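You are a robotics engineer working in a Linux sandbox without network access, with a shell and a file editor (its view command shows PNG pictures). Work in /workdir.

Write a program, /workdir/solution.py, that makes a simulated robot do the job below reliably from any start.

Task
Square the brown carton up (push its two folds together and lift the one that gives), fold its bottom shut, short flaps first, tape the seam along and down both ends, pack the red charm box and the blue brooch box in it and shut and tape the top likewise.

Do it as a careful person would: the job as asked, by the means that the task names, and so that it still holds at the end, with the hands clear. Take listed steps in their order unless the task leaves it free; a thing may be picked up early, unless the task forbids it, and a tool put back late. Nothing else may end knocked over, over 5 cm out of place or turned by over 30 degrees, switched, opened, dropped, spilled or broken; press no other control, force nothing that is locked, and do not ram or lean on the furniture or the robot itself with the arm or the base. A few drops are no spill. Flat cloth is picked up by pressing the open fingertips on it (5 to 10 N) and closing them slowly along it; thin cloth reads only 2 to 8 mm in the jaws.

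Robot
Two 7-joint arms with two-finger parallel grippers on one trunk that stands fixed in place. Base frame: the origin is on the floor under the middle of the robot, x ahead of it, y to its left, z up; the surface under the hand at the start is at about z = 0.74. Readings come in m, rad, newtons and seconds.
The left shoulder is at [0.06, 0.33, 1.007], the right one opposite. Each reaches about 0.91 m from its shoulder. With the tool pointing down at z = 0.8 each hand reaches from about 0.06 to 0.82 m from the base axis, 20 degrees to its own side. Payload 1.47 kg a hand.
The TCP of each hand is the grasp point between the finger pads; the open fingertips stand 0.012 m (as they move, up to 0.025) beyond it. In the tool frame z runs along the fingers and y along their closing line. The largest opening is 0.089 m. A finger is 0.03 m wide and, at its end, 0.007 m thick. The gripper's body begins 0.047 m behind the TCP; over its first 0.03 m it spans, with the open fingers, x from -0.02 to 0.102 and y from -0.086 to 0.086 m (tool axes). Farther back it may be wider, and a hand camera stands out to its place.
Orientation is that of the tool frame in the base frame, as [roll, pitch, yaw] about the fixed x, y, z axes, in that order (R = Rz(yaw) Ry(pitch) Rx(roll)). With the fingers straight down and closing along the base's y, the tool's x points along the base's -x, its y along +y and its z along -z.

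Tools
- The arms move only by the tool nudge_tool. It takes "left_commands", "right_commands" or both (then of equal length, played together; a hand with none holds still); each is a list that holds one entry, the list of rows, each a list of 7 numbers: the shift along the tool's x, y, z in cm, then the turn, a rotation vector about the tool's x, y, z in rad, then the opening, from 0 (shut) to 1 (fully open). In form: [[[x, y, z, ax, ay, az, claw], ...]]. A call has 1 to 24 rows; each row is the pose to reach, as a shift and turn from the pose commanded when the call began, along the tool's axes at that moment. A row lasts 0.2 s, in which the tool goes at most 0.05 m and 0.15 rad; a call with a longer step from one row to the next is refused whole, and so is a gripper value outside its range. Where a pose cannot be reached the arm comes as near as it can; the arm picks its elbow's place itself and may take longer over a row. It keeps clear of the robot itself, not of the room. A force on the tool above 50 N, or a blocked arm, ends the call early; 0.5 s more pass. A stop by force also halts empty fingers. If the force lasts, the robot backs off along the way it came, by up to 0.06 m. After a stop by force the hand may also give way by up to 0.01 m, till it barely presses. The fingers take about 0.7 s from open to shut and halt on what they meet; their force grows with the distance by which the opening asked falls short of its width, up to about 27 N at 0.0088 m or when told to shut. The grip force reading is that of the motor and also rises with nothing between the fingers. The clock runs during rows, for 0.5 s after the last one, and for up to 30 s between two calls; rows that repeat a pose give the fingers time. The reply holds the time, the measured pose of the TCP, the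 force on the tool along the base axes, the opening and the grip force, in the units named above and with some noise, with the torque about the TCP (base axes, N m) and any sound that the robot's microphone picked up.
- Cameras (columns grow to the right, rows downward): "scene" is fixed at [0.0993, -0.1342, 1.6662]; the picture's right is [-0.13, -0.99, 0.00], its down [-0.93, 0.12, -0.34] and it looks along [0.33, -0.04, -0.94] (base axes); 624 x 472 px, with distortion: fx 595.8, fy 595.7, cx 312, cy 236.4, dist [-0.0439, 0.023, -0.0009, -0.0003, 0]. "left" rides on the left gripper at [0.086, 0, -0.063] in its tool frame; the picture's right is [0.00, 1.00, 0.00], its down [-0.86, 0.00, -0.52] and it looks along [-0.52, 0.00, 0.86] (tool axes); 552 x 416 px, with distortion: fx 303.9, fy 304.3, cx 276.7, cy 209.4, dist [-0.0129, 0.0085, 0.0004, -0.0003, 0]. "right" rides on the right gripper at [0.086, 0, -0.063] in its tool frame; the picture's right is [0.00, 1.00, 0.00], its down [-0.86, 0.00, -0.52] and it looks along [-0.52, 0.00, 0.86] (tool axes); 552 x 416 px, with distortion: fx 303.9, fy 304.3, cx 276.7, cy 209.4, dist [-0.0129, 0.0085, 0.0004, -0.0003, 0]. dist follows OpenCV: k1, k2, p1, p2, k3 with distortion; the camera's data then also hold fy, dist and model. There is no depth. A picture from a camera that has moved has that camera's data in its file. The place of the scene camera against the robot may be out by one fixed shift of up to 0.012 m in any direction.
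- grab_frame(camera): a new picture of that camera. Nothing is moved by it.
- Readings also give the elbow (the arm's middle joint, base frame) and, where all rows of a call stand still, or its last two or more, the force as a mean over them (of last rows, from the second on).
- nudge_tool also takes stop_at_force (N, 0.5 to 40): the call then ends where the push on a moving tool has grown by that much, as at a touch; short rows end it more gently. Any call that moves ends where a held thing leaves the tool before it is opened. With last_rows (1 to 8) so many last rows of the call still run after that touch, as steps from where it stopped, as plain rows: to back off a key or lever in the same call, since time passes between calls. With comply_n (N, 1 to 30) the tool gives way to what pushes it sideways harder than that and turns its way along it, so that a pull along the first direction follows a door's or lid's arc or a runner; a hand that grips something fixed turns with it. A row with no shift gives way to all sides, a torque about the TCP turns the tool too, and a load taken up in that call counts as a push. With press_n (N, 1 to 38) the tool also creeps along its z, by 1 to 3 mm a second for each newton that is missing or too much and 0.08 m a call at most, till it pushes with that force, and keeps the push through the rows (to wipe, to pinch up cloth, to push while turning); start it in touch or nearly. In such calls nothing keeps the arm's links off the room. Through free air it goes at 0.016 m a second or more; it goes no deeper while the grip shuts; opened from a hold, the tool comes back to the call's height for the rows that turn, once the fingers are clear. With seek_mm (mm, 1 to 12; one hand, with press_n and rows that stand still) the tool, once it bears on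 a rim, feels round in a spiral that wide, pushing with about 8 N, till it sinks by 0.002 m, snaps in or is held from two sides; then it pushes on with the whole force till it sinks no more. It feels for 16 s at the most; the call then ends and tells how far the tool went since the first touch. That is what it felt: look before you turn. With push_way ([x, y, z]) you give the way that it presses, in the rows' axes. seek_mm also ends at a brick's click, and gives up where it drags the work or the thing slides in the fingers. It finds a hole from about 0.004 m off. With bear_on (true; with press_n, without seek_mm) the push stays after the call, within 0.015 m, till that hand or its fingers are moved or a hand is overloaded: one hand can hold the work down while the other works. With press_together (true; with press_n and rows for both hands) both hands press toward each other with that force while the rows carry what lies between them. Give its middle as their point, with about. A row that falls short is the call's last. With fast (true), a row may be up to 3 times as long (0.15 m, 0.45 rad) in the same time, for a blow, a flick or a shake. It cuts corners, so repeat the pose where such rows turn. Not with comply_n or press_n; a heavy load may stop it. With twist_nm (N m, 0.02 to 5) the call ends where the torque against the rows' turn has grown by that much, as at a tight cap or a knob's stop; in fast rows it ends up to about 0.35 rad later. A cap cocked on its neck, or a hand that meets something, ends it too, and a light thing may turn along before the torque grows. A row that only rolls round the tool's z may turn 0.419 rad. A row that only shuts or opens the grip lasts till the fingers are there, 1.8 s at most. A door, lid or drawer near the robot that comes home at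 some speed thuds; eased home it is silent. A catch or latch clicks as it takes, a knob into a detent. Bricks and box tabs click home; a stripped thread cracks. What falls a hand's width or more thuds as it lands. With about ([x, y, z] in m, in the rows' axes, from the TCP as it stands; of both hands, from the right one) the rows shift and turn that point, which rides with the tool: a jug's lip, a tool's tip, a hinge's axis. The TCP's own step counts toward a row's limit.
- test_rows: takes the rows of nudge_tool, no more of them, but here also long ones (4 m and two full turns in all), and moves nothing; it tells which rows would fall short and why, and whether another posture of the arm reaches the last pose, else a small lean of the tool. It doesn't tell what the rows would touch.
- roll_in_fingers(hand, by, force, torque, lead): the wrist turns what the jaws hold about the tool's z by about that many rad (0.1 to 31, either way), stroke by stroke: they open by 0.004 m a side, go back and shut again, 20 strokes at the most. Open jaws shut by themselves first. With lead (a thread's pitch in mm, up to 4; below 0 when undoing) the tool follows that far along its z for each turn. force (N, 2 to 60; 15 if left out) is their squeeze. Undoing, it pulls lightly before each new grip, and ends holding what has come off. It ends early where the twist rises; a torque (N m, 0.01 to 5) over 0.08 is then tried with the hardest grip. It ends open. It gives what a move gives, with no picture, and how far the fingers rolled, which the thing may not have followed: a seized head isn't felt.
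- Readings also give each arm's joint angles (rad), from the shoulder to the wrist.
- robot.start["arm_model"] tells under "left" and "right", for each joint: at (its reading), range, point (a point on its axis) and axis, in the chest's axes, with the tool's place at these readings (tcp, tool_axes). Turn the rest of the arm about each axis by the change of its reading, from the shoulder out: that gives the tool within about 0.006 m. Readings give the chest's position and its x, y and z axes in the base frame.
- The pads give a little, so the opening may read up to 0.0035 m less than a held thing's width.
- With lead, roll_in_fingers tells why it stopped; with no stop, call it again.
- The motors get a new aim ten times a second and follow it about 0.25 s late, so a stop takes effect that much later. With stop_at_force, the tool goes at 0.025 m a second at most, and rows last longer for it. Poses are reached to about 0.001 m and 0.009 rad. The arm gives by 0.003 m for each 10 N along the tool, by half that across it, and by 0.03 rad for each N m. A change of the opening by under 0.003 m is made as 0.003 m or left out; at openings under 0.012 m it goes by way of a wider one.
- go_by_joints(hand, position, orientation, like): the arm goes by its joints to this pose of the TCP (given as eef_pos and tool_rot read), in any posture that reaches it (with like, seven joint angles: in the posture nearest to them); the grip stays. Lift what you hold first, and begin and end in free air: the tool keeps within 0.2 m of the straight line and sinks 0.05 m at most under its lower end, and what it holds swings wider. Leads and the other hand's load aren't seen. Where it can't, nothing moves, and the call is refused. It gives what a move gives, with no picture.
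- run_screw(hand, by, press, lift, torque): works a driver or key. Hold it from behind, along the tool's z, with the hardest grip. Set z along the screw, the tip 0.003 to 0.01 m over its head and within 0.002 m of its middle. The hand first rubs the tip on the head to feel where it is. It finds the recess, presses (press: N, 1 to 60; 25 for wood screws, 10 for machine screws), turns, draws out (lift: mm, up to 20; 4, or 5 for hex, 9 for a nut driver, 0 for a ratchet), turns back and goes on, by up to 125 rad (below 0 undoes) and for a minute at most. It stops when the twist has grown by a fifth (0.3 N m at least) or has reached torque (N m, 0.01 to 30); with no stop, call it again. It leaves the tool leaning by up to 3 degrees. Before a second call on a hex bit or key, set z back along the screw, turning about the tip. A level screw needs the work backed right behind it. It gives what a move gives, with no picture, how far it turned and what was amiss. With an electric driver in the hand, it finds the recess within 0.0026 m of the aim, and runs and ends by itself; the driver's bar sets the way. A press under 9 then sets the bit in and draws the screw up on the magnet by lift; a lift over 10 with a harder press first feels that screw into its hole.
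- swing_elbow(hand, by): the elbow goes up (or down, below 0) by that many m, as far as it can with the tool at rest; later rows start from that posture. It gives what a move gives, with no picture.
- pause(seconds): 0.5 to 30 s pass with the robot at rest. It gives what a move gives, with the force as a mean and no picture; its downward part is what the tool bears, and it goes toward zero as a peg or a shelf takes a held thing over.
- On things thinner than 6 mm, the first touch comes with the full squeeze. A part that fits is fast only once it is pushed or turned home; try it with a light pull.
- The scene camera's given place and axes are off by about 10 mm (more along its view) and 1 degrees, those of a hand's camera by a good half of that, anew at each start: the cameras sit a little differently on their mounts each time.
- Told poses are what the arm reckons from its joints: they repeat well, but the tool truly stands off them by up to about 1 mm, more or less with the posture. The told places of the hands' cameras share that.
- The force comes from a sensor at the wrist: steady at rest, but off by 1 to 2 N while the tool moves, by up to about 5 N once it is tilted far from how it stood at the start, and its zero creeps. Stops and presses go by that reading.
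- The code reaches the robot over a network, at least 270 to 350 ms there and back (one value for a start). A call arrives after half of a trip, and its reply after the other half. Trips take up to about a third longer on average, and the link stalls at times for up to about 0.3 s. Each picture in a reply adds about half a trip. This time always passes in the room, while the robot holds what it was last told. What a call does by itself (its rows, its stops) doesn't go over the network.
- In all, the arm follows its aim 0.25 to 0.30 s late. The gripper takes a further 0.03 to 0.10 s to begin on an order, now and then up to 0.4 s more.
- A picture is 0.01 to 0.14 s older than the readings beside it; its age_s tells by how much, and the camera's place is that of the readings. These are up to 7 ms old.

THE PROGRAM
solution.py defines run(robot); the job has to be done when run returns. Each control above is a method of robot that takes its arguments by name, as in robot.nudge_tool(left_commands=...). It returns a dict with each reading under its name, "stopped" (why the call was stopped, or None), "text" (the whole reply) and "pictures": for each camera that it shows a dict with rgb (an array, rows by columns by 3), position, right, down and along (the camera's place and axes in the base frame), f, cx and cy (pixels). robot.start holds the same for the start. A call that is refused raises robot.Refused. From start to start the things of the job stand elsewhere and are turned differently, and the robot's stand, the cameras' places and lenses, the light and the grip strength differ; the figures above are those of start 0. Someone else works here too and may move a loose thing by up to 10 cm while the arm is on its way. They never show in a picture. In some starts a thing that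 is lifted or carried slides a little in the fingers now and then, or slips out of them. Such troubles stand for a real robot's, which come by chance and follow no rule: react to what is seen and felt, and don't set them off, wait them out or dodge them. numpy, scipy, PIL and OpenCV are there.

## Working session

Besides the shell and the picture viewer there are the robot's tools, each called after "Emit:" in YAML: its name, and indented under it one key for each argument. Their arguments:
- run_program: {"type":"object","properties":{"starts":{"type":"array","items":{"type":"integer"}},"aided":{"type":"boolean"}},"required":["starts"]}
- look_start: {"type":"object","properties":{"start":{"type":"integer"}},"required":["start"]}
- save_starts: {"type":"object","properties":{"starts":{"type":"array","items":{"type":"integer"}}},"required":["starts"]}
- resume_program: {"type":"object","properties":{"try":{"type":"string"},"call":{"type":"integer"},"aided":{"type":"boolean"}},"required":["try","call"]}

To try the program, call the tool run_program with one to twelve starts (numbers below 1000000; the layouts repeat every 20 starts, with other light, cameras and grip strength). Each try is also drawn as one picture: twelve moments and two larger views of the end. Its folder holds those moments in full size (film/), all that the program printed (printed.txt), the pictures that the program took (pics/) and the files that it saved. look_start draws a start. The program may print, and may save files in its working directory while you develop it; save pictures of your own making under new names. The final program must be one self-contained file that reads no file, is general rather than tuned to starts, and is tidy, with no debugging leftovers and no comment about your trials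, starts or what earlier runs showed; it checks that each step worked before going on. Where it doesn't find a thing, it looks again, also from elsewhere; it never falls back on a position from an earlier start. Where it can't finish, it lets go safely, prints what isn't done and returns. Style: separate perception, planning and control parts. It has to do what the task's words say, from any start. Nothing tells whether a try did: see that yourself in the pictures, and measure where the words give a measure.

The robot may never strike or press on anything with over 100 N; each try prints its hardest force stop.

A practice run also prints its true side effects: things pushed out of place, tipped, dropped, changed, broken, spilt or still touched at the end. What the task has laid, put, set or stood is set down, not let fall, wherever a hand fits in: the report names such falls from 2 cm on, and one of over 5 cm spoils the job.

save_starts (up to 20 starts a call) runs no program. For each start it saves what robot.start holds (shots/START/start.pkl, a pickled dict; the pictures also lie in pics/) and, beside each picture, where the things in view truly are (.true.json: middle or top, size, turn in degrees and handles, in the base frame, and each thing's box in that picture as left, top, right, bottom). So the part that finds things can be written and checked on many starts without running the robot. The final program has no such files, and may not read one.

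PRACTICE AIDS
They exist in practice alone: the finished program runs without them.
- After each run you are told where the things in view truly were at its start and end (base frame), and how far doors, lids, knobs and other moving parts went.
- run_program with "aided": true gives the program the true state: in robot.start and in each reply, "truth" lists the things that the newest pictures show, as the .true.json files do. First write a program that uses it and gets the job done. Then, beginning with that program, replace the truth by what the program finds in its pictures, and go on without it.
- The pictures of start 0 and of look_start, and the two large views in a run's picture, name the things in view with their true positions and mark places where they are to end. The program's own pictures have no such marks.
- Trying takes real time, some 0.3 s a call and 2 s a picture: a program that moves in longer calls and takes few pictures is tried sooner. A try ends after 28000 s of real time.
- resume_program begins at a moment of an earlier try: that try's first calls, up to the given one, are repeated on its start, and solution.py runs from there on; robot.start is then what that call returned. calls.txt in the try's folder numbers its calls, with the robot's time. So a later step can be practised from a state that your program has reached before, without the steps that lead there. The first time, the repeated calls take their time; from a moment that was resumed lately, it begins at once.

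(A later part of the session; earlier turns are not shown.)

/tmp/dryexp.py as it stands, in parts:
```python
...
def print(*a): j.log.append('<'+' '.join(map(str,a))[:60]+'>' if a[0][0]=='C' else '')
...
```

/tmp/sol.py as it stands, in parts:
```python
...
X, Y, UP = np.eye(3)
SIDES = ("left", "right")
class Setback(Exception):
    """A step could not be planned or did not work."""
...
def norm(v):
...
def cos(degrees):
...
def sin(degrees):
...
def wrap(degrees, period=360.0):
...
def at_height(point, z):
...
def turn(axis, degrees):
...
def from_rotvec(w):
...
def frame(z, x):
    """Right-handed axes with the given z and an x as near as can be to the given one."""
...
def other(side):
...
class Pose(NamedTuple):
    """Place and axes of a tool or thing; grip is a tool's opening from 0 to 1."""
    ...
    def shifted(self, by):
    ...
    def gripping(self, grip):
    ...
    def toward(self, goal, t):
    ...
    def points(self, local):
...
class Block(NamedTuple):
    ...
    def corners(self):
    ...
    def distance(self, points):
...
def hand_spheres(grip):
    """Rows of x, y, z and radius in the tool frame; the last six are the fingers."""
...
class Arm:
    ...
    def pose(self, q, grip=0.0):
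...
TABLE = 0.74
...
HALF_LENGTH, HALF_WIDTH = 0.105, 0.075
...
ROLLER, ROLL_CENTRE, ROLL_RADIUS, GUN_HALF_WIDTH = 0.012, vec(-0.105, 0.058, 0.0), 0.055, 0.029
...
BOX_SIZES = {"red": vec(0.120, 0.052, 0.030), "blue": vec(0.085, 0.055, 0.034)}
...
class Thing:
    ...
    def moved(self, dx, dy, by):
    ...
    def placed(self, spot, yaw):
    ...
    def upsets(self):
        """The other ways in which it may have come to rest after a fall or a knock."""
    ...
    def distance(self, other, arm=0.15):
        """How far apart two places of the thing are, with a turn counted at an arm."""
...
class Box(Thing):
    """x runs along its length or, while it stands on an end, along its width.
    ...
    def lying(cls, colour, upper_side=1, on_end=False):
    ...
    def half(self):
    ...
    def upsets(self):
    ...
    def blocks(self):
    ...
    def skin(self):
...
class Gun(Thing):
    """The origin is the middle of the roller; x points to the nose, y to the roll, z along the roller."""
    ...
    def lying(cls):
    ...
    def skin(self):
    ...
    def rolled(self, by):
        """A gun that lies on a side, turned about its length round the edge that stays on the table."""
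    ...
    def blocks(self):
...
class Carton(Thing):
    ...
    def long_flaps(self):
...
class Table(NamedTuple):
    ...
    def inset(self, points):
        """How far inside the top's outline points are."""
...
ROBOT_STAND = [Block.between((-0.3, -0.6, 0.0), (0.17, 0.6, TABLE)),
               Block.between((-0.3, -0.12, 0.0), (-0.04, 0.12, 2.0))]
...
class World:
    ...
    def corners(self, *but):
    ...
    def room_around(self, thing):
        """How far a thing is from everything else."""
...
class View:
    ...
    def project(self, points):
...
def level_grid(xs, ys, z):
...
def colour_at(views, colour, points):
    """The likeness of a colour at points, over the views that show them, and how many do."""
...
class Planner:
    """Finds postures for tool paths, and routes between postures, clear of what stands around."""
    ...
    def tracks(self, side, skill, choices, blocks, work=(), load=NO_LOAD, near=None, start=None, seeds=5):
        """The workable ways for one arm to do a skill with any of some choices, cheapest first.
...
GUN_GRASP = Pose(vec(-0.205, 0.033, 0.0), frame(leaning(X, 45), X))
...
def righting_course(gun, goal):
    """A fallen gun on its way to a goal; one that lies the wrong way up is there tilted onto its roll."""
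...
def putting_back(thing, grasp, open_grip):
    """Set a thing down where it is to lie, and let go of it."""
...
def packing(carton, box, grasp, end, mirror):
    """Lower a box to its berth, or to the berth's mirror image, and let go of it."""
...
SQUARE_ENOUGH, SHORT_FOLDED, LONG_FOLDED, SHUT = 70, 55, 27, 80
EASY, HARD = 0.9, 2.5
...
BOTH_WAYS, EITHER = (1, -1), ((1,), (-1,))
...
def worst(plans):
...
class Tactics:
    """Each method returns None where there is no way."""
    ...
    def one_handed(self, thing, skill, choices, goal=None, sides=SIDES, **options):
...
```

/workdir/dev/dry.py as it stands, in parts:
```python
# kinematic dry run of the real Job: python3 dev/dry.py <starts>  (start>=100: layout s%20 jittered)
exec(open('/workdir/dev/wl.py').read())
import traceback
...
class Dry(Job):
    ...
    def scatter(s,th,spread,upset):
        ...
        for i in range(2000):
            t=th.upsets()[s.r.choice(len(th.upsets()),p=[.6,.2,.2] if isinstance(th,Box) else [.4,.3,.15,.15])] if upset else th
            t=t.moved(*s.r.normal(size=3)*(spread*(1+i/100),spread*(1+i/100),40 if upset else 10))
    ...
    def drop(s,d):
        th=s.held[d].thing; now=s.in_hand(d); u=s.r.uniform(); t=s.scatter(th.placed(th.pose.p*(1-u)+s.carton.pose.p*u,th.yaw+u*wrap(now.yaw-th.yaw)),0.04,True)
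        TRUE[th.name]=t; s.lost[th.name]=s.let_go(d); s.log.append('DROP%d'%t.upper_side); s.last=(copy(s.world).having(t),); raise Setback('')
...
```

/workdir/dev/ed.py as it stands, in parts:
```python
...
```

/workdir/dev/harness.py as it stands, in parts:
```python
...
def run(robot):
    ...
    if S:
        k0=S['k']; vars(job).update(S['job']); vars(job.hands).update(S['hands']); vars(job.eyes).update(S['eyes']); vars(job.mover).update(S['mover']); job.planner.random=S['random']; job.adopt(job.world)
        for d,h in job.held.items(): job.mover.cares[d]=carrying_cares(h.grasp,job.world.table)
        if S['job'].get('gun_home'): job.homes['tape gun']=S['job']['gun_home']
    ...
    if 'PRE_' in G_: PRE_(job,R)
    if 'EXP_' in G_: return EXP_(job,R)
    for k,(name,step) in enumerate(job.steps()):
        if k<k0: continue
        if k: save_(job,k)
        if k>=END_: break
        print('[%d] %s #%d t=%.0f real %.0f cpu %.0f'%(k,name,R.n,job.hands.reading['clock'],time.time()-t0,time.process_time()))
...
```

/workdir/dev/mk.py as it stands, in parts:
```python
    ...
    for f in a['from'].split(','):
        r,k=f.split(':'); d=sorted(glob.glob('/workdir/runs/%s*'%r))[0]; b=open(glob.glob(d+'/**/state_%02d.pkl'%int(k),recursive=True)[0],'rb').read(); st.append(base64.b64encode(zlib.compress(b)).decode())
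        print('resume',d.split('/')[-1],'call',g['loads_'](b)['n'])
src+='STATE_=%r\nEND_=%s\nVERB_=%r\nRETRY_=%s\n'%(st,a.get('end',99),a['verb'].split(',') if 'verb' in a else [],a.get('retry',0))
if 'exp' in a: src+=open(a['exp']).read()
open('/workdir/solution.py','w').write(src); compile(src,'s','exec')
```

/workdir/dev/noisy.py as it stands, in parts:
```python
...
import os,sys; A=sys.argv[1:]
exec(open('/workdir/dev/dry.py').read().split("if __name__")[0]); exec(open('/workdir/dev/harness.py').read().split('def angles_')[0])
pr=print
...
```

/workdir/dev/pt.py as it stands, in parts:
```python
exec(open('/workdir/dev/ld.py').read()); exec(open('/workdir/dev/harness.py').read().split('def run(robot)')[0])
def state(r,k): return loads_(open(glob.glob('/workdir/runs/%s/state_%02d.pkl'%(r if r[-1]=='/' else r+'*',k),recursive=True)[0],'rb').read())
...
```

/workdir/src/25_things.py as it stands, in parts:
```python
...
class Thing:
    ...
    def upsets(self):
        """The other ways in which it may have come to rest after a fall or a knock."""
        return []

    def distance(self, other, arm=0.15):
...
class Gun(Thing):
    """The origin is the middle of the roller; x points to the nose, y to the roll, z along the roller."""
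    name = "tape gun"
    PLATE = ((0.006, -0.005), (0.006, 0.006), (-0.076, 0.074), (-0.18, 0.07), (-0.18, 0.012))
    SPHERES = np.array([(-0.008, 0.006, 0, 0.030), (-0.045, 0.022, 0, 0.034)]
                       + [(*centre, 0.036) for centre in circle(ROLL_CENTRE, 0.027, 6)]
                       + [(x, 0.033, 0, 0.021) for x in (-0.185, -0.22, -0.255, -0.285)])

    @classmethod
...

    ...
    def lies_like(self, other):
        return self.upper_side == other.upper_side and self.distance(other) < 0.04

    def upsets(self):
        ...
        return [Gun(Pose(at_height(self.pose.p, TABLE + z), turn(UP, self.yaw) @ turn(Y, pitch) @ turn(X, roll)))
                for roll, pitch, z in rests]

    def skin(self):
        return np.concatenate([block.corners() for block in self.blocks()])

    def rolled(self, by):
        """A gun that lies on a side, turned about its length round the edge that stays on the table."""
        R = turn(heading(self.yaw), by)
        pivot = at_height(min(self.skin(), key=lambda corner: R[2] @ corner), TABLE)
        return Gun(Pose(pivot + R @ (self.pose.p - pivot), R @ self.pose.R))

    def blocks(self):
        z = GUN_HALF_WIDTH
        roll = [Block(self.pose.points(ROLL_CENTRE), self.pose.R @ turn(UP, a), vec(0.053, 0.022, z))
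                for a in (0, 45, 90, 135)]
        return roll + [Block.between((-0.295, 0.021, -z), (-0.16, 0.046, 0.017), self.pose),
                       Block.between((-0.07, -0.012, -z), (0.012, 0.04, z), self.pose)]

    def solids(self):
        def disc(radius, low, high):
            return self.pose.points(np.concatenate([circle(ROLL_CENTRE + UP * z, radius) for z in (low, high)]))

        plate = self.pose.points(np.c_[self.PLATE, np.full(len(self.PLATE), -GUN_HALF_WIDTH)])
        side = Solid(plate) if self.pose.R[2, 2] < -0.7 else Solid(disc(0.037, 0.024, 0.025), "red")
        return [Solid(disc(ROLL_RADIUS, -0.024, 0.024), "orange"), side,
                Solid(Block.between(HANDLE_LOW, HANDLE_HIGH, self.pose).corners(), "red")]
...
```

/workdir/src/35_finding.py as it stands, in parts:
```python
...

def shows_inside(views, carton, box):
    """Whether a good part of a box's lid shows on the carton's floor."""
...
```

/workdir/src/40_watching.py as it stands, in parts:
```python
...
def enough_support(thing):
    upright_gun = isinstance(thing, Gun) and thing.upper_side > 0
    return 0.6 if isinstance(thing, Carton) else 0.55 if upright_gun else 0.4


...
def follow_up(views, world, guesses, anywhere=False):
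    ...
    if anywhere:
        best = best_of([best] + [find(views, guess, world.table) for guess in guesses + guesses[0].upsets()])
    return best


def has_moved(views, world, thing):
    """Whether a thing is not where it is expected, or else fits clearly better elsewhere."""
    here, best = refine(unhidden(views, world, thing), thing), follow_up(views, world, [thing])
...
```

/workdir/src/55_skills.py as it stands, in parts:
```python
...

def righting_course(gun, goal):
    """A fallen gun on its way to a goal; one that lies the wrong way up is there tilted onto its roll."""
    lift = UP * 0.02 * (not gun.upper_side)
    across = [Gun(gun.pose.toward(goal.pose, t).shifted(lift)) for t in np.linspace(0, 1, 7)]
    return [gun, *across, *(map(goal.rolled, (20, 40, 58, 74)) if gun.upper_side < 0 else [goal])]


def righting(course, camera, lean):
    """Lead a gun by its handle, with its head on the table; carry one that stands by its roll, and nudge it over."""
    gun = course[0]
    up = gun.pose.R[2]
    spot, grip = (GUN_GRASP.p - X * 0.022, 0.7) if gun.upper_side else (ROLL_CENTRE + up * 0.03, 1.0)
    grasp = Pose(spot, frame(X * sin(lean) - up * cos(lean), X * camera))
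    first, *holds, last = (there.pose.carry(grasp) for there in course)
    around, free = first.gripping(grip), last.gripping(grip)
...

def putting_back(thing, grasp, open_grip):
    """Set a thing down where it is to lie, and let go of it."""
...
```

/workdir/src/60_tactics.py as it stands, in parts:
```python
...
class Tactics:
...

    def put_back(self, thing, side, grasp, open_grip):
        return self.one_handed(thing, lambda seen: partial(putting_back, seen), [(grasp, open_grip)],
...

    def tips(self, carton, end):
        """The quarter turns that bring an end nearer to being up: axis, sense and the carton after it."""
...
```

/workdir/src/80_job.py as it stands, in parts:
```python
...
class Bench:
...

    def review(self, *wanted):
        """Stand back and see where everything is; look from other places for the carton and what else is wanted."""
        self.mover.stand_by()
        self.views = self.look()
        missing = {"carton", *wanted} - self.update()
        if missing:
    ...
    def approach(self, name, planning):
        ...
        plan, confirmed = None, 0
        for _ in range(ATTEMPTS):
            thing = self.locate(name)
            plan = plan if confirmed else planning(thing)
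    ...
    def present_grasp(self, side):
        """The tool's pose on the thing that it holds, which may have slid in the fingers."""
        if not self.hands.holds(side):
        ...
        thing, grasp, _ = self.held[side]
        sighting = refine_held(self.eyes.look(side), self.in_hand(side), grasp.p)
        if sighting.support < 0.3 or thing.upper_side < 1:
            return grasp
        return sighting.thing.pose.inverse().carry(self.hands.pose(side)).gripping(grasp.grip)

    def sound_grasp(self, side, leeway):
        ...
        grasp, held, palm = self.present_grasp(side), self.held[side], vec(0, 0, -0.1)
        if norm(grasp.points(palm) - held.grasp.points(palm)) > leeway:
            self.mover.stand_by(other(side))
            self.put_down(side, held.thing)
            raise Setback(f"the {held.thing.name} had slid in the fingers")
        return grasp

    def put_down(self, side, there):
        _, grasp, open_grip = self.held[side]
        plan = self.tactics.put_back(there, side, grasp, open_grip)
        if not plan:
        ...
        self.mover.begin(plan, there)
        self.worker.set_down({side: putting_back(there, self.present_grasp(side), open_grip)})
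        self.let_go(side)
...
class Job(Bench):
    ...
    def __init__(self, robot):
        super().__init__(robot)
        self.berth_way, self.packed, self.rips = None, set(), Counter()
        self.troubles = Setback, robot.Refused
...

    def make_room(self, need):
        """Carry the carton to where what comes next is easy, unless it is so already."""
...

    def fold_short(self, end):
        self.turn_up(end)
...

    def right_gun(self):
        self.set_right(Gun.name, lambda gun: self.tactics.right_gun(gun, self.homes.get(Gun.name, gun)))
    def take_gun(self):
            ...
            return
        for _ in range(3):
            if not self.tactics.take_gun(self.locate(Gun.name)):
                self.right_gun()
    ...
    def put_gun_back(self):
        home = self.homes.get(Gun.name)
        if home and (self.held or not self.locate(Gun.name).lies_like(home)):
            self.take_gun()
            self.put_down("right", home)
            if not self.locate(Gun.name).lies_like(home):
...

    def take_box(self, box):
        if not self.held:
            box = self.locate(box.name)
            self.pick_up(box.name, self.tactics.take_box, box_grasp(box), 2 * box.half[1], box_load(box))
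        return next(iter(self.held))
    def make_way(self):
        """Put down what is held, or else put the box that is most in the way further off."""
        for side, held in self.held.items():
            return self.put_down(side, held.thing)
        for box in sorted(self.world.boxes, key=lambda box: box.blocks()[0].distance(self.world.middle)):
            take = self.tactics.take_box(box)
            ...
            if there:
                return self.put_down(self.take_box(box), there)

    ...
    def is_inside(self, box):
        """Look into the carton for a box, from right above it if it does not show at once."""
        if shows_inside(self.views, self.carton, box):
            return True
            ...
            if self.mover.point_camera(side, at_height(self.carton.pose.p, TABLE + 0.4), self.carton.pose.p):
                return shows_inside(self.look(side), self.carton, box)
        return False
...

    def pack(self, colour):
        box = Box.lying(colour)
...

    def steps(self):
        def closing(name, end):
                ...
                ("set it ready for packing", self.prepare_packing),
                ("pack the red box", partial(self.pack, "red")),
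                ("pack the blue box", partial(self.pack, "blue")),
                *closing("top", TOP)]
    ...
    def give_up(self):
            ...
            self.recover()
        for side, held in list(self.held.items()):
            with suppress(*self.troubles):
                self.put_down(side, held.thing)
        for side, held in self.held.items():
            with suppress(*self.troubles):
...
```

```bash
cd /workdir && python3 - <<'E'
exec(open('dev/ed.py').read())
sub('25','''    """The origin is the middle of the roller; x points to the nose, y to the roll, z along the roller."""
    name = "tape gun"
''','''    """The origin is the middle of the roller; x points to the nose, y to the roll, z along the roller.

    One that is propped lies or leans on something, at any height and tilt.
    """
    propped: bool = False
    name = "tape gun"
''')
sub('25','''        return self.upper_side == other.upper_side and self.distance(other) < 0.04
''','''        return (self.upper_side, self.propped) == (other.upper_side, other.propped) and self.distance(other) < 0.04
''')
sub('25','''                for roll, pitch, z in rests]

''','''                for roll, pitch, z in rests]

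    def proppings(self):
        def propped(roll, pitch, height):
            gun = Gun(Pose(self.pose.p, turn(Y, pitch) @ turn(X, roll)))
            return Gun(gun.pose.shifted(UP * (TABLE + height - gun.skin()[:, 2].min())), propped=True)

        ways = ((0, 0.015), (0, 0.1), (25, 0.0), (-25, 0.0), (55, 0.0))
        return [propped(roll, *way) for roll in (0, 90, 180, -90) for way in ways]

    def settled(self):
        """The same, resting on the table in the way that is nearest."""
        rests = [rest for rest in self.upsets() if rest.upper_side == self.upper_side]
        return max(rests, key=lambda rest: rest.pose.R[2] @ self.pose.R[2])

    def varied(self, x):
        if not self.propped:
            return super().varied(x)
        R, pivot = from_rotvec(x[3:]), self.pose.points(ROLL_CENTRE)
        return replace(self, pose=Pose(pivot + x[:3] + R @ (self.pose.p - pivot), R @ self.pose.R))

    def doubts(self):
        return np.repeat((0.02, 0.2), 3) if self.propped else super().doubts()

''')
sub('25','''        """The other ways in which it may have come to rest after a fall or a knock."""
        return []
''','''        """The other ways in which it may have come to rest on the table after a fall or a knock."""
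        return []

    def proppings(self):
        """Some of the ways in which it may have come to rest on something else."""
        return []
''')
sub('40','''    upright_gun = isinstance(thing, Gun) and thing.upper_side > 0
    return 0.6 if isinstance(thing, Carton) else 0.55 if upright_gun else 0.4
''','''    if isinstance(thing, Gun) and (thing.upper_side > 0 or thing.propped):
        return 0.55
    return 0.6 if isinstance(thing, Carton) else 0.4
''')
sub('40','''guesses + guesses[0].upsets()])
    return best
''','''guesses + guesses[0].upsets()])
    if anywhere and doubtful(best):
        propped = [find(views, guess, world.table) for guess in guesses[0].proppings()]
        best = best_of([best] + [seen for seen in propped if believed(seen) and seen.support > best.support + 0.15])
    return best
''')
between('35','def shows_inside',None,'''def shows_inside(views, carton, box, packed):
    """Whether a good part of a box's lid shows in the carton, or more of its floor is covered than by those packed."""
    spots = level_grid(np.arange(-HALF_LENGTH, HALF_LENGTH, CELL), np.arange(-HALF_WIDTH, HALF_WIDTH, CELL), 0.032)
    spots = at_height(carton.pose.p, carton.floor_height) + spots @ turn(UP, carton.yaw).T

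    def area(*colours):
        return max(sum(colour_at([view], colour, spots)[0].sum() for colour in colours) for view in views) * CELL ** 2

    taken = sum(4 * known.half[:2].prod() for known in packed)
    return area(box.colour) > 0.15 * BOX_SIZES[box.colour][:2].prod() or area(*BOX_SIZES, "cream") > taken + 0.003


''')
sub('80','None, set(), Counter()','None, [], Counter()')
sub('80','if shows_inside(self.views, self.carton, box):','if shows_inside(self.views, self.carton, box, self.packed):')
sub('80','return shows_inside(self.look(side), self.carton, box)','return shows_inside(self.look(side), self.carton, box, self.packed)')
between('80','    def pack(self, colour):','    def steps(self):','''    def put_in(self, name):
        """Bring a box into the carton; till it has been seen there, it counts as lost."""
        if not self.held:
            self.ready_box(name)
        side = self.take_box(name)
        box = self.held[side].thing
        self.approach("carton", lambda carton: self.tactics.pack(carton, box, side, self.berth_way))
        grasp = self.sound_grasp(side, 0.011)
        self.worker.set_down({side: packing(self.carton, box, grasp, *self.berth_way)})
        self.lost[name] = self.let_go(side)
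        self.stand_back()

    def pack(self, name):
        if name not in self.lost or not self.is_inside(self.lost[name]):
            self.put_in(name)
            if not self.is_inside(self.lost[name]):
                raise Setback(f"the {name} is not in the carton")
        self.mover.stand_by()
        self.packed.append(self.lost.pop(name))
        self.update()

''')
sub('80','partial(self.pack, "red")','partial(self.pack, "red box")'); sub('80','partial(self.pack, "blue")','partial(self.pack, "blue box")')
sub('80','''    def take_box(self, box):
        if not self.held:
            box = self.locate(box.name)
            self.pick_up(box.name, self''','''    def take_box(self, name):
        if not self.held:
            box = self.locate(name)
            self.pick_up(name, self''')
sub('80','self.put_down(self.take_box(box), there)','self.put_down(self.take_box(box.name), there)')
sub('80','''    def review(self, *wanted):
        """Stand back and see where everything is; look from other places for the carton and what else is wanted."""
        self.mover.stand_by()
        self.views = self.look()
''','''    def stand_back(self):
        self.mover.stand_by()
        self.views = self.look()

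    def review(self, *wanted):
        """See where everything is; look from other places for the carton and what else is wanted."""
        self.stand_back()
''')
# skills
between('55','def righting_course','    first, *holds, last','''def righting_course(gun, goal):
    """A fallen gun on its way to a goal; one that lies the wrong way up is there tilted onto its roll."""
    lift = UP * 0.02 * (gun.propped or not gun.upper_side)
    across = [Gun(gun.pose.toward(goal.pose, t).shifted(lift)) for t in np.linspace(0, 1, 7)]
    return [gun, *across, *(map(goal.rolled, (20, 40, 58, 74)) if gun.upper_side < 0 else [goal])]


def righting(course, camera, lean, tailward):
    """Lead a gun by its handle, with its head on the table; carry one that stands by its roll, and nudge it over."""
    gun = course[0]
    up = gun.settled().pose.R[2]
    spot, grip = (GUN_GRASP.p - X * tailward, 0.6) if gun.upper_side else (ROLL_CENTRE + up * 0.03, 1.0)
    grasp = Pose(spot, frame(X * sin(lean) - up * cos(lean), X * camera))
''')
sub('dev/harness.py',"job.adopt(job.world)\n        for d,h","job.adopt(job.world); job.packed=[Box.lying(b.split()[0]) if isinstance(b,str) else b for b in job.packed]\n        for d,h")
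E
cat > dev/t_right.py <<'E'
exec(open('/workdir/dev/pt.py').read())
def setup(r,k):
    s=state(r,k); return s['job'],Planner(Hands(Fake({**start(0),**s['extra']})).arms)
CASES=(('097_start200/',25,431),('097_start206/',25,248),('097_start211/',28,772),('097_start213/',26,550),('097_start202/',30,746),('097_start218/',24,323))
def case(r,k,n):
    J,P=setup(r,k); W=J['world']; g={**W.things,**J['lost']}['tape gun']
    s=follow_up([rec(r,m)['view'] for m in range(n-2,n+1)],W,[J['homes']['tape gun']],True); W.things['tape gun']=s.thing
    return J,P,W,s
if __name__=='__main__':
  for c in CASES:
    J,P,W,s=case(*c); gun=s.thing; T=Tactics(P,W); home=J['homes']['tape gun']
    print(c[0],'s%.2f'%s.support,gun.propped,gun.pose.p,'%.0f'%gun.yaw,gun.pose.R[2],'room %.3f'%W.room_around(gun))
    tr=[(d[0],t.choice,round(float(t.cost),1)) for d in SIDES for t in P.tracks(d,partial(righting,[gun]*12),list(itertools.product(BOTH_WAYS,(-30,0,20,40),(0.022,0.07))),W.blocks('tape gun'),gun.blocks(),seeds=8)]
    print('   in place',{t[:2]:t[2] for t in tr[::-1]})
E
python3 dev/t_right.py | sed "s/'//g; s/, /,/g"
```

```text
097_start200/ s0.89 True [0.433 0.02  0.82 ] -137 [ 0.164 -0.266  0.95 ] room 0.003
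   in place {(r,(1,-30,0.07)): 1.9,(r,(1,-30,0.022)): 1.6,(r,(-1,-30,0.07)): 0.6,(r,(-1,-30,0.022)): 0.5,(l,(1,20,0.022)): 1.2,(l,(-1,20,0.022)): 1.2,(l,(1,0,0.022)): 0.5,(l,(1,-30,0.07)): 0.5,(l,(-1,0,0.022)): 0.4,(l,(-1,-30,0.07)): 0.4,(l,(1,0,0.07)): 0.6,(l,(-1,0,0.07)): 0.5,(l,(-1,-30,0.022)): 0.4,(l,(1,-30,0.022)): 0.4}
097_start206/ s0.68 True [ 0.55  -0.029  0.777] -172 [-0.594 -0.804  0.022] room -0.028
   in place {(r,(-1,40,0.07)): 0.7,(r,(-1,40,0.022)): 0.7,(l,(-1,40,0.07)): 0.7,(l,(-1,40,0.022)): 0.7}
097_start211/ s0.82 True [ 0.732 -0.4    0.767] -62 [-0.424 -0.347  0.836] room -0.047
   in place {}
097_start213/ s0.30 False [ 0.205 -0.58   0.769] -179 [0. 0. 1.] room -0.044
   in place {}
097_start202/ s0.81 False [ 0.38  -0.335  0.765] -71 [ 0.  0. -1.] room 0.002
   in place {(r,(1,40,0.022)): 1.5,(r,(1,20,0.022)): 1.0,(r,(1,40,0.07)): 1.2,(r,(1,20,0.07)): 0.9,(r,(-1,20,0.022)): 0.9,(r,(-1,40,0.022)): 1.0,(r,(-1,0,0.07)): 0.9,(r,(-1,40,0.07)): 1.0,(r,(-1,20,0.07)): 0.4,(l,(-1,20,0.07)): 1.8,(l,(-1,40,0.07)): 1.5,(l,(-1,40,0.022)): 1.4,(l,(1,20,0.07)): 0.8,(l,(1,20,0.022)): 0.9,(l,(1,40,0.07)): 0.8,(l,(1,40,0.022)): 1.1}
097_start218/ s0.83 False [ 0.659 -0.168  0.765] 102 [ 0.  0. -1.] room -0.004
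   in place {}
```

```bash
cd /workdir && python3 - <<'E'
__name__='x'
exec(open('dev/t_right.py').read())
ims=[]
for i in (5,2):
    J,P,W,s=case(*CASES[i]); gun=s.thing
    for m in (CASES[i][2]-2,CASES[i][2]):
        v=rec(CASES[i][0],m)['view']; im=draw(v,gun)
        for b in W.blocks('tape gun')[2:4]+W.things['carton'].blocks():
            c=b.corners(); px=v.project(c)
            for a in range(8):
                for k in (1,2,4):
                    if a^k>a: cv2.line(im,tuple(map(int,px[a])),tuple(map(int,px[a^k])),(255,0,255),1)
        ims.append(im)
    for ch in ((1,0,0.07),(1,20,0.07),(-1,20,.07)):
        p=righting([gun]*12,*ch)['near'][0]; h=hand_spheres(p.grip)
        print(ch,[round(float((b.distance(p.points(h[:,:3]))-h[:,3]).min()),3) for b in W.blocks('tape gun')])
show(ims,2,0.9)
E
```

```text
(1, 0, 0.07) [0.506, 0.775, -0.004, 0.039, 0.136, 0.196, 0.225, 0.203, 0.516, 0.442]
(1, 20, 0.07) [0.51, 0.79, 0.003, 0.041, 0.13, 0.16, 0.182, 0.235, 0.552, 0.478]
(-1, 20, 0.07) [0.51, 0.79, 0.003, 0.041, 0.13, 0.116, 0.156, 0.287, 0.6, 0.518]
(1, 0, 0.07) [0.451, 0.643, 0.089, 0.1, 0.172, 0.272, 0.293, -0.041]
(1, 20, 0.07) [0.451, 0.641, 0.101, 0.112, 0.201, 0.307, 0.316, -0.039]
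(-1, 20, 0.07) [0.451, 0.632, 0.101, 0.121, 0.201, 0.35, 0.361, -0.039]
```

View /workdir/view/a.png

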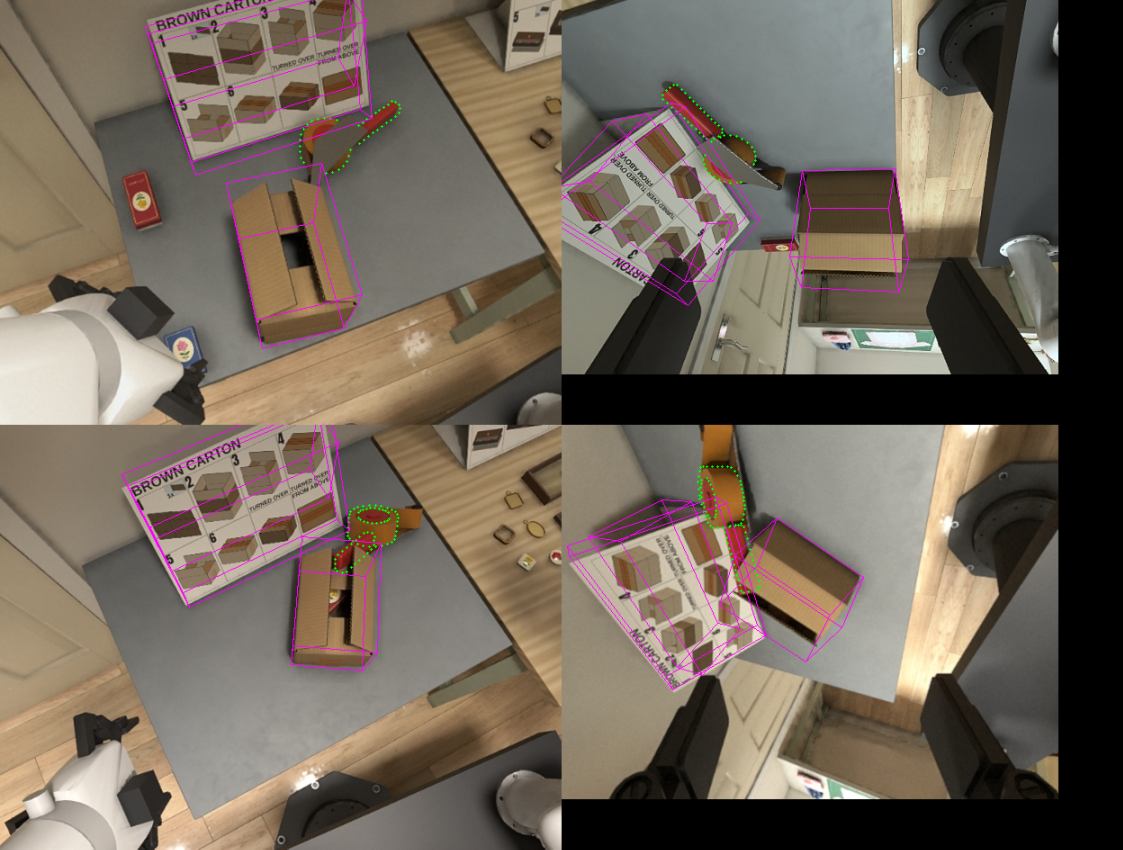

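```bash
cd /workdir && python3 - <<'E'
exec(open('dev/ed.py').read())
between('55','def righting_course','def putting_back','''def righting_course(gun, goal, tilts):
    """A fallen gun on its way to a goal, where it may then be tilted onto its roll."""
    lift = UP * 0.02 * (gun.propped or not gun.upper_side)
    across = [Gun(gun.pose.toward(goal.pose, t).shifted(lift)) for t in np.linspace(0, 1, 7)]
    return [gun, *across, *map(goal.rolled, tilts)]


def righting(course, camera, lean, tailward, cant):
    """Lead a gun by its handle, with its head on the table; carry one that stands by its roll, and nudge it over."""
    gun = course[0]
    up = gun.settled().pose.R[2]
    spot, grip = (GUN_GRASP.p - X * tailward, 0.6) if gun.upper_side else (ROLL_CENTRE + up * 0.03, 1.0)
    grasp = Pose(spot, turn(X, cant) @ frame(X * sin(lean) - up * cos(lean), X * camera))
    first, *holds, last = (there.pose.carry(grasp) for there in course)
    around, free = first.gripping(grip), last.gripping(max(grip, 0.7))
    if gun.upper_side:
        leave = [free._replace(R=hold.R) for hold in reversed(holds[6:])]
    else:
        arc = ((0.012, 0.0), (0.05, 0.024), (0.1, 0.024))
        leave = [free.shifted(UP * rise - course[-1].pose.R[:, 2] * by) for by, rise in arc]
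    return dict(hover=[around.shifted(gun.pose.R @ up * 0.085)], near=[around],
                carry=[hold.shifted(UP * 0.003) for hold in holds],
                down=[last], release=[free], leave=[*leave, leave[-1].shifted(UP * 0.085)])


''')
between('60','    def right_gun(self','    def put_back','''    def lead_gun(self, gun, there, grips, over=True):
        """Bring a fallen gun to a place; over tells whether one that is the wrong way up is tilted there."""
        rest, tilts = gun.settled(), (20, 40, 58, 74) if over and gun.upper_side < 0 else (0,)
        spot = there if gun.upper_side else there.rolled(90 * np.sign(rest.pose.R[2, 1]))
        goal = rest.placed(spot.pose.p, there.yaw)
        course = righting_course(gun, goal, tilts)
        course.append(there if gun.upper_side >= 0 else course[-1].upsets()[-1] if over else goal)
        rolls = np.array([state.pose.points(ROLL_CENTRE) for state in course[4:]])
        if self.world.table.inset(rolls).min() < 0.05 or not self.passes(course, 0.015):
            return None
        return self.one_handed(gun, lambda seen: partial(righting, righting_course(seen, goal, tilts)), grips,
                               course[-1], seeds=8)

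    def right_gun(self, gun, home):
        """Bring a fallen gun a step nearer to lying where it can be taken."""
        def grips(cants):
            return [grip for grip in itertools.product(BOTH_WAYS, (0, 20, 40), (0.022, 0.07), cants)
                    if self.one_handed(gun, lambda seen: partial(righting, [seen] * 9), [grip], seeds=8)]

        def first(places, choices, over=True, takeable=False):
            plans = (self.lead_gun(gun, there, choices, over) for there in places if choices)
            return next((plan for plan in plans if plan and (not takeable or self.take_gun(plan.goal))), None)

        def freer(there):
            return self.world.room_around(gun.settled().placed(there.pose.p, there.yaw)) > room + 0.03

        square, room = grips([0]), self.world.room_around(gun)
        shifts = sorted(itertools.product(np.linspace(-0.2, 0.08, 8), np.linspace(-0.08, 0.28, 10)), key=norm)
        goals = [home.moved(*shift, by) for shift in shifts for by in (0, 25, -25)]
        halts = [home.moved(*shift, by) for by in (0, 45, -45, 90, -90, 135, -135, 180) for shift in shifts[::2]]
        steps = self.planner.random.normal(size=(300, 3)) * (0.1, 0.1, 50)
        nearby = sorted((home.placed(gun.pose.p, gun.yaw).moved(*step) for step in steps), key=home.distance)
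        stuck = gun.upper_side < 1 or gun.propped
        return (gun.upper_side >= 0 and first(goals + nearby, square, takeable=True)
                or first([halt for halt in halts if stuck or halt.distance(gun) > 0.1] + nearby * stuck, square)
                or first(filter(freer, nearby), square or grips((15, -15)), over=False))

''')
sub('60','''    def tips(self, carton, end):''','''    def carry_aside(self, carton, lift):
        """Carry the carton well away from a fallen gun."""
        def gap(there):
            return there.blocks()[0].distance(skin).min()

        skin = self.world.things[Gun.name].skin()
        stations = sorted(self.stations(carton, carton.yaw + np.arange(-40, 41, 10)), key=gap, reverse=True)
        plans = (self.carry(carton, there, lift) for there in stations if gap(there) > gap(carton) + 0.04)
        return next((plan for plan in plans if worst([plan]) < HARD), None)

    def tips(self, carton, end):''')
between('80','    def make_room(self','    def fold_short','''    def carry_carton(self, planning):
        action = self.worker.tip if self.carton.long_flaps.max() > LONG_FOLDED else self.worker.carry
        self.work_on_carton(partial(planning, lift=0.005 if self.packed else 0.02), action)

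    def make_room(self, need):
        """Carry the carton to where what comes next is easy, unless it is so already."""
        for limit in (EASY, HARD):
            if worst(need(self.carton)) > limit:
                self.carry_carton(partial(self.tactics.carry_for, need=need))

''')
sub('80','''        """Put down what is held, or else put the box that is most in the way further off."""
        for side, held in self.held.items():
            return self.put_down(side, held.thing)
''','''        """Put down what is held, take the carton away from a fallen gun, or put the nearest box further off."""
        for side, held in self.held.items():
            return self.put_down(side, held.thing)
        if Gun.name in self.homes and self.tactics.carry_aside(self.carton, 0.02):
            return self.carry_carton(self.tactics.carry_aside)
''')
E
sed -i "s/def is_inside(s,b): .*/def is_inside(s,b): return b.name not in TRUE and b.name not in s.world.things/; s/p=\[.6,.2,.2\] if/p=[.5,.2,.2,.1] if/" dev/dry.py
(timeout 560 python3 dev/faults.py dg 5 8 0:2 062 > /tmp/f1.txt 2>&1 &) ; timeout 560 python3 dev/faults.py gd 14 17 0:2 062 > /tmp/f2.txt 2>&1; sleep 5; cat /tmp/f1.txt; echo; cat /tmp/f2.txt
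```

```text
ok81 ok3 ok1 ok2 ok9 ok2 ok3 ok4 ok29 ok2 ok3 ok3 ok1 ok1 ok2 ok2 ok2 ok3 ok1 ok2 ok3 ok3 ok1 ok1 
ok3 ok3 ok1 ok2 ok2 ok2 ok3 ok2 ok2 
 47 1 False 133s DROP0  room at the tape gun>  room at the tape gun>  room at the tape gun>  room at the tape gun>
ok2 ok2 ok2 ok1 ok2 ok2 ok1 ok10 ok2 ok2 ok2 ok3 ok2 ok1 
```

```bash
cd /workdir && cat > dev/t_cases.py <<'E'
import os,sys; os.environ['F']=''
exec(open('/workdir/dev/pt.py').read()); __name__='x'
exec(open('/workdir/dev/t_right.py').read().split('\n',1)[1].split("if __name__")[0])
C=[(c[0],case(*c)) for c in CASES if c[0][9:12] in sys.argv[1:]]
exec(open('/workdir/dev/dry.py').read().split("if __name__")[0].replace("exec(open('/workdir/dev/wl.py').read())",""))
pr=print
for r,(J,P,W,s) in C:
    j=Dry(Kin(int(r[9:12]))); j.log=[]; j.done=set(); vars(j).update({a:b for a,b in J.items() if a in vars(j)}); j.lost={}; j.adopt(W); j.mover.blocks=lambda:ROBOT_STAND; j.mover.stand_by(); j.adopt(W); t0=time.time()
    def print(*a): j.log.append('<'+str(a[0]).split(': ')[-1][:50]+'>')
    ok=j.attempt('x',j.put_gun_back); print=pr; print(r,ok,'%.0fs'%(time.time()-t0),*j.log,flush=True)
E
(timeout 500 python3 dev/t_cases.py 200 206 211 > /tmp/f1.txt 2>&1 &) ; timeout 500 python3 dev/t_cases.py 202 218; sleep 60; cat /tmp/f1.txt
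```

```text
097_start202/ True 20s righ 1.6 R-1>-1 righ 1.1 R-1>-1 righ 2.3 R-1>0 <the hands have no room at the tape gun> tipp righ R0>1 gun_ 1.6
097_start218/ True 1s righ 1.1 R-1>-1 righ 1.0 R-1>0 righ R0>1 gun_
097_start200/ False 59s righ R1>1 <the hands have no room at the tape gun> tipp 1.2 <the hands have no room at the tape gun> box_ <the hands have no room at the tape gun> <the hands have no room at the tape gun> <the hands have no room at the tape gun>
097_start206/ False 6s <the hands have no room at the tape gun> tipp righ 1.2 R0>1 gun_ <the place for the tape gun is out of reach> <the place for the tape gun is out of reach> <the place for the tape gun is out of reach> <the place for the tape gun is out of reach>
```

```bash
cd /workdir && python3 - <<'E'
exec(open('dev/ed.py').read())
between('60','        def freer(there):','    def put_back','''        def helps(there):
            return gun.upper_side < 1 or gun.propped or there.distance(gun) > 0.1

        def frees(there):
            return self.world.room_around(gun.settled().placed(there.pose.p, there.yaw)) > room + 0.03

        square, room = grips([0]), self.world.room_around(gun)
        shifts = sorted(itertools.product(np.linspace(-0.2, 0.08, 8), np.linspace(-0.08, 0.28, 10)), key=norm)
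        goals = [home.moved(*shift, by) for shift in shifts for by in (0, 25, -25)]
        halts = [home.moved(*shift, by) for by in (0, 45, -45, 90, -90, 135, -135, 180) for shift in shifts[::2]]
        steps = self.planner.random.normal(size=(400, 3)) * (0.12, 0.12, 60)
        nearby = sorted((home.placed(gun.pose.p, gun.yaw).moved(*step) for step in steps), key=home.distance)
        return (gun.upper_side >= 0 and first(goals + nearby, square, takeable=True)
                or first(filter(helps, halts + nearby), square)
                or first(filter(frees, nearby), square or grips((15, -15)), over=False))

''')
between('60','    def carry_aside','    def tips(','''    def carry_aside(self, carton, home, lift):
        """Carry the carton well away from a fallen gun, and leave the gun's own place free."""
        def gap(there):
            return there.blocks()[0].distance(skin).min()

        def suits(there):
            return gap(there) > gap(carton) + 0.04 and worst([self.given(there).take_gun(home)]) < HARD

        skin = self.world.things[Gun.name].skin()
        stations = sorted(self.stations(carton, carton.yaw + np.arange(-60, 61, 10)), key=gap, reverse=True)
        plans = (self.carry(carton, there, lift) for there in filter(suits, stations))
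        return next((plan for plan in plans if worst([plan]) < HARD), None)

''')
sub('80','''        if Gun.name in self.homes and self.tactics.carry_aside(self.carton, 0.02):
            return self.carry_carton(self.tactics.carry_aside)
''','''        home = self.homes.get(Gun.name)
        if home and self.tactics.carry_aside(self.carton, home, 0.02):
            return self.carry_carton(partial(self.tactics.carry_aside, home=home))
''')
sub('80','''        for _ in range(3):
            if not self.tactics.take_gun(''','''        for _ in range(ATTEMPTS):
            if not self.tactics.take_gun(''')
sub('dev/dry.py',"t=s.scatter(th.placed(th.pose.p*(1-u)+s.carton.pose.p*u,th.yaw+u*wrap(now.yaw-th.yaw)),0.04,True)","t=s.scatter(th.placed(th.pose.p*(1-u)+(now if 'h' in F else s.carton).pose.p*u,th.yaw+u*wrap(now.yaw-th.yaw)),0.06 if 'h' in F else 0.04,True)")
E
(timeout 500 python3 dev/t_cases.py 200 206 211 202 218 > /tmp/f1.txt 2>&1 &) ; timeout 560 python3 dev/faults.py dgh 5 8 2:4 062;  cat /tmp/f1.txt | sed 's/the hands have no room at the tape gun/NR/g'
```

```text
ok2 ok3 ok2 ok2 ok1 ok2 ok18 ok23 ok1 ok2 ok2 ok2 ok2 ok2 ok2 ok2 ok2 ok2 
 55 2 False 22s DROP0  room at the tape gun>  room at the tape gun>  room at the tape gun>  room at the tape gun>
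ok1 ok3 ok3 ok1 ok2 097_start200/ True 18s <NR> tipp 1.7 righ R1>1 gun_ 1.8
097_start206/ True 8s <NR> tipp righ 1.4 R0>1 gun_
097_start211/ True 3s <NR> tipp 1.3 righ 1.1 R1>1 gun_ 1.4
097_start202/ True 19s righ 1.6 R-1>-1 righ 1.5 R-1>-1 righ 2.3 R-1>0 righ R0>1 gun_ 1.6
097_start218/ True 1s righ 2.4 R-1>-1 righ 2.0 R-1>0 righ R0>1 gun_
```

```bash
cd /workdir && python3 - <<'E'
exec(open('dev/ed.py').read())
sub('80','''"""The tool's pose on the thing that it holds, which may have slid in the fingers."""''','''"""The tool's pose on the thing that it holds, which may have slid in the fingers; None if too far to tell."""''')
sub('80','''        sighting = refine_held(self.eyes.look(side), self.in_hand(side), grasp.p)
        if sighting.support < 0.3 or thing.upper_side < 1:
            return grasp
''','''        if thing.upper_side < 1:
            return grasp
        sighting = refine_held(self.eyes.look(side), self.in_hand(side), grasp.p)
        if sighting.support < 0.3:
            return None
''')
sub('80','''        if norm(grasp.points(palm) - held.grasp.points(palm)) > leeway:
            self.mover.stand_by(other(side))
            self.put_down(side, held.thing)
''','''        if not grasp or norm(grasp.points(palm) - held.grasp.points(palm)) > leeway:
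            self.mover.stand_by(other(side))
            self.put_down(side)
''')
sub('80','''    def put_down(self, side, there):
        _, grasp, open_grip = self.held[side]
''','''    def put_down(self, side, there=None):
        """Put what is held at a place, or else where it last lay on the table."""
        thing, grasp, open_grip = self.held[side]
        there = there or (self.homes[thing.name] if isinstance(thing, Gun) else thing)
''')
sub('80','"""Put what is held at a place, or else where it last lay on the table."""','"""Put what is held at a place; with none given, the gun goes to its own and a box to where it lay."""')
sub('80','putting_back(there, self.present_grasp(side), open_grip)','putting_back(there, self.present_grasp(side) or grasp, open_grip)')
sub('80','''        for side, held in self.held.items():
            return self.put_down(side, held.thing)
''','''        for side in self.held:
            return self.put_down(side)
''')
sub('80','self.put_down("right", home)','self.put_down("right")')
sub('80','''        for side, held in list(self.held.items()):
            with suppress(*self.troubles):
                self.put_down(side, held.thing)
''','''        for side in list(self.held):
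            with suppress(*self.troubles):
                self.put_down(side)
''')
sub('dev/harness.py',"if k>=END_: break","if k>=(END_ if END_>0 else k0-END_): break")
E
grep -h "held .* box s0.[012]" runs/0[5-9]*/log.txt; grep -l "held .* box s0.[012]" runs/0[5-9]*/log.txt; for s in 200 202 206 211 218; do grep -A2 "DROP tape" runs/097_start$s/log.txt | grep -v Could | tail -2 | tr '\n' ' '; echo; done
```

```text
   #606 held blue box s0.10 d [-0.  0. -0.] [ 0.  0. -0.] err -1,-0,0/0.4
   #463 held red box s0.11 d [ 9. -0. -1.] [-0.  -3.6  0. ] err -7,-2,2/-27.7
   #621 held blue box s0.20 d [0. 0. 1.] [ 0.   0.4 -0. ] err -0,0,1/1.1
runs/093_start144/log.txt
runs/094_start142/log.txt
runs/094_start147/log.txt
   #253 DROP tape gun leg 0 hop 12/12 at [ 0.574 -0.103  1.03 ]    #253 saved 21 
   #719 DROP tape gun leg 1 hop 1/9 at [ 0.345 -0.376  0.938]    #719 saved 25 
   #202 DROP tape gun leg 0 hop 8/8 at [ 0.712 -0.004  1.03 ]    #202 saved 21 
   #705 DROP tape gun leg 0 hop 4/6 at [ 0.76  -0.337  0.912]    #705 saved 24 
   #258 DROP tape gun leg 0 hop 5/5 at [ 0.781 -0.152  1.03 ]    #258 saved 21 
```

```bash
cd /workdir && python3 dev/mk.py from=097_start200:21,097_start206:21,097_start218:21,097_start202:25,097_start211:24,097_start201:26,097_start210:23 retry=1 end=-2; python3 - <<'E'
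exec(open('/workdir/dev/pt.py').read())
print([(state('097_start%d/'%s,k)['clock'],state('097_start%d/'%s,k)['k']) for s,k in ((200,21),(206,21),(218,21),(202,25),(211,24),(201,26),(210,23))])
E
```

```text
resume 097_start200 call 253
resume 097_start206 call 202
resume 097_start218 call 258
resume 097_start202 call 719
resume 097_start211 call 705
resume 097_start201 call 631
resume 097_start210 call 485
[(483.5, 21), (361.6, 21), (468.2, 21), (1322.3, 25), (1297.0, 24), (1138.8, 26), (885.1, 23)]
```

```bash
cd /workdir && python3 - <<'E'
exec(open('dev/ed.py').read())
sub('dev/mk.py',"'rb').read(); st.append(","""'rb').read()
        if int(k)>20: S=g['loads_'](b); S['rec']=1; S['k']=int([l for l in open(d+'/log.txt').read().split('saved '+k)[0].split('\\n') if l[:1]=='['][-1][1:].split(']')[0]); b=g['dumps_'](S)
        st.append(""")
sub('dev/harness.py',"    if 'EXP_' in G_: return EXP_(job,R)\n","""    if 'EXP_' in G_: return EXP_(job,R)
    if S and S.get('rec'): job.recover()
""")
E
python3 dev/mk.py from=097_start200:21,097_start206:21,097_start218:21,097_start202:25,097_start211:24,097_start201:26,097_start210:23 retry=1 end=-2 | wc -l; sed -n '250,255p' runs/097_start200/calls.txt | cut -c1-100
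```

```text
7
250 478.4 s go_by_joints
251 480.0 s go_by_joints
252 482.1 s nudge_tool
253 483.5 s nudge_tool
254 485.4 s go_by_joints
255 487.1 s nudge_tool
```

Emit:
resume_program:
  try: "097_start206"
  call: 202
  aided: true

```text
start 206: the program ran to its end; ended at 777 s after 227 calls; force stops 0; side effects: none; picture: runs/098_start206/film.png
truly, at the start (base frame, m): brown carton middle [0.494, -0.018, 0.742], turned -98.0 degrees; red charm box middle [0.604, 0.224, 0.755], turned 6.0 degrees; brown carton inside top [0.45, -0.012, 0.818], turned -98.0 degrees; blue brooch box middle [0.35, 0.183, 0.757], turned -128.0 degrees; brown carton back wall middle [0.474, -0.167, 0.751], turned to 178.0 degrees (shut 90.0, open 0.0); brown carton back bottom flap middle [0.386, -0.155, 0.751], turned to 0.0 degrees (shut 90.0, open 0.0); brown carton back top flap middle [0.562, -0.178, 0.751], turned to 0.0 degrees (shut 90.0, open 0.0); brown carton front bottom flap middle [0.406, -0.006, 0.742], turned to 0.0 degrees (shut 90.0, open 0.0); red tape gun middle [0.499, -0.37, 0.769], turned 9.0 degrees; brown carton left bottom flap middle [0.414, 0.023, 0.748], turned to 0.0 degrees (shut 90.0, open 0.0); brown carton left wall middle [0.498, 0.012, 0.748], turned to 2.0 degrees (shut 90.0, open 0.0); brown carton front top flap middle [0.582, -0.03, 0.742], turned to 0.0 degrees (shut 90.0, open 0.0); brown carton left top flap middle [0.582, 0.0, 0.748], turned to 0.0 degrees (shut 90.0, open 0.0); carton leaflet middle [0.784, -0.069, 0.873], turned -86.0 degrees
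truly, at the end (base frame, m): brown carton middle [0.555, 0.054, 0.866], turned 165.0 degrees; red charm box middle [0.604, 0.224, 0.755], turned 6.0 degrees; brown carton inside top [0.535, -0.02, 0.911], turned 165.0 degrees; blue brooch box middle [0.35, 0.183, 0.757], turned -128.0 degrees; brown carton right bottom flap middle [0.467, -0.003, 0.913], turned to 90.0 degrees (shut 90.0, open 0.0); brown carton front bottom flap middle [0.545, 0.017, 0.917], turned to 90.3 degrees (shut 90.0, open 0.0); brown carton right wall middle [0.43, 0.008, 0.866], turned to 88.5 degrees (shut 90.0, open 0.0); brown carton back bottom flap middle [0.522, -0.056, 0.917], turned to 90.3 degrees (shut 90.0, open 0.0); brown carton left bottom flap middle [0.6, -0.037, 0.913], turned to 90.0 degrees (shut 90.0, open 0.0); red tape gun middle [0.495, -0.372, 0.769], turned 11.0 degrees
truly, parts that move: brown carton back wall turns from 90 (shut) to 0 (open) degrees: 178 at the start, 45 to 178 on the way, 91.5 at the end; brown carton back bottom flap turns from 90 (shut) to 0 (open) degrees: 0 at the start, -1.5 to 90.7 on the way, 90.3 at the end; brown carton back top flap turns from 90 (shut) to 0 (open) degrees: 0 at the start, -1.1 to 0.4 on the way, 0.4 at the end; brown carton front bottom flap turns from 90 (shut) to 0 (open) degrees: 0 at the start, -2.3 to 90.3 on the way, 90.3 at the end; brown carton left bottom flap turns from 90 (shut) to 0 (open) degrees: 0 at the start, 0 to 127.3 on the way, 90 at the end; brown carton left wall turns from 90 (shut) to 0 (open) degrees: 2 at the start, 2 to 135 on the way, 88.5 at the end; brown carton front top flap turns from 90 (shut) to 0 (open) degrees: 0 at the start, 0 to 2.6 on the way, 0.9 at the end; brown carton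 left top flap turns from 90 (shut) to 0 (open) degrees: 0 at the start, 0 to 1.3 on the way, 1.3 at the end
Could not tape the bottom yet: the hands have no room at the tape gun
end #429 t=777 real 666
```

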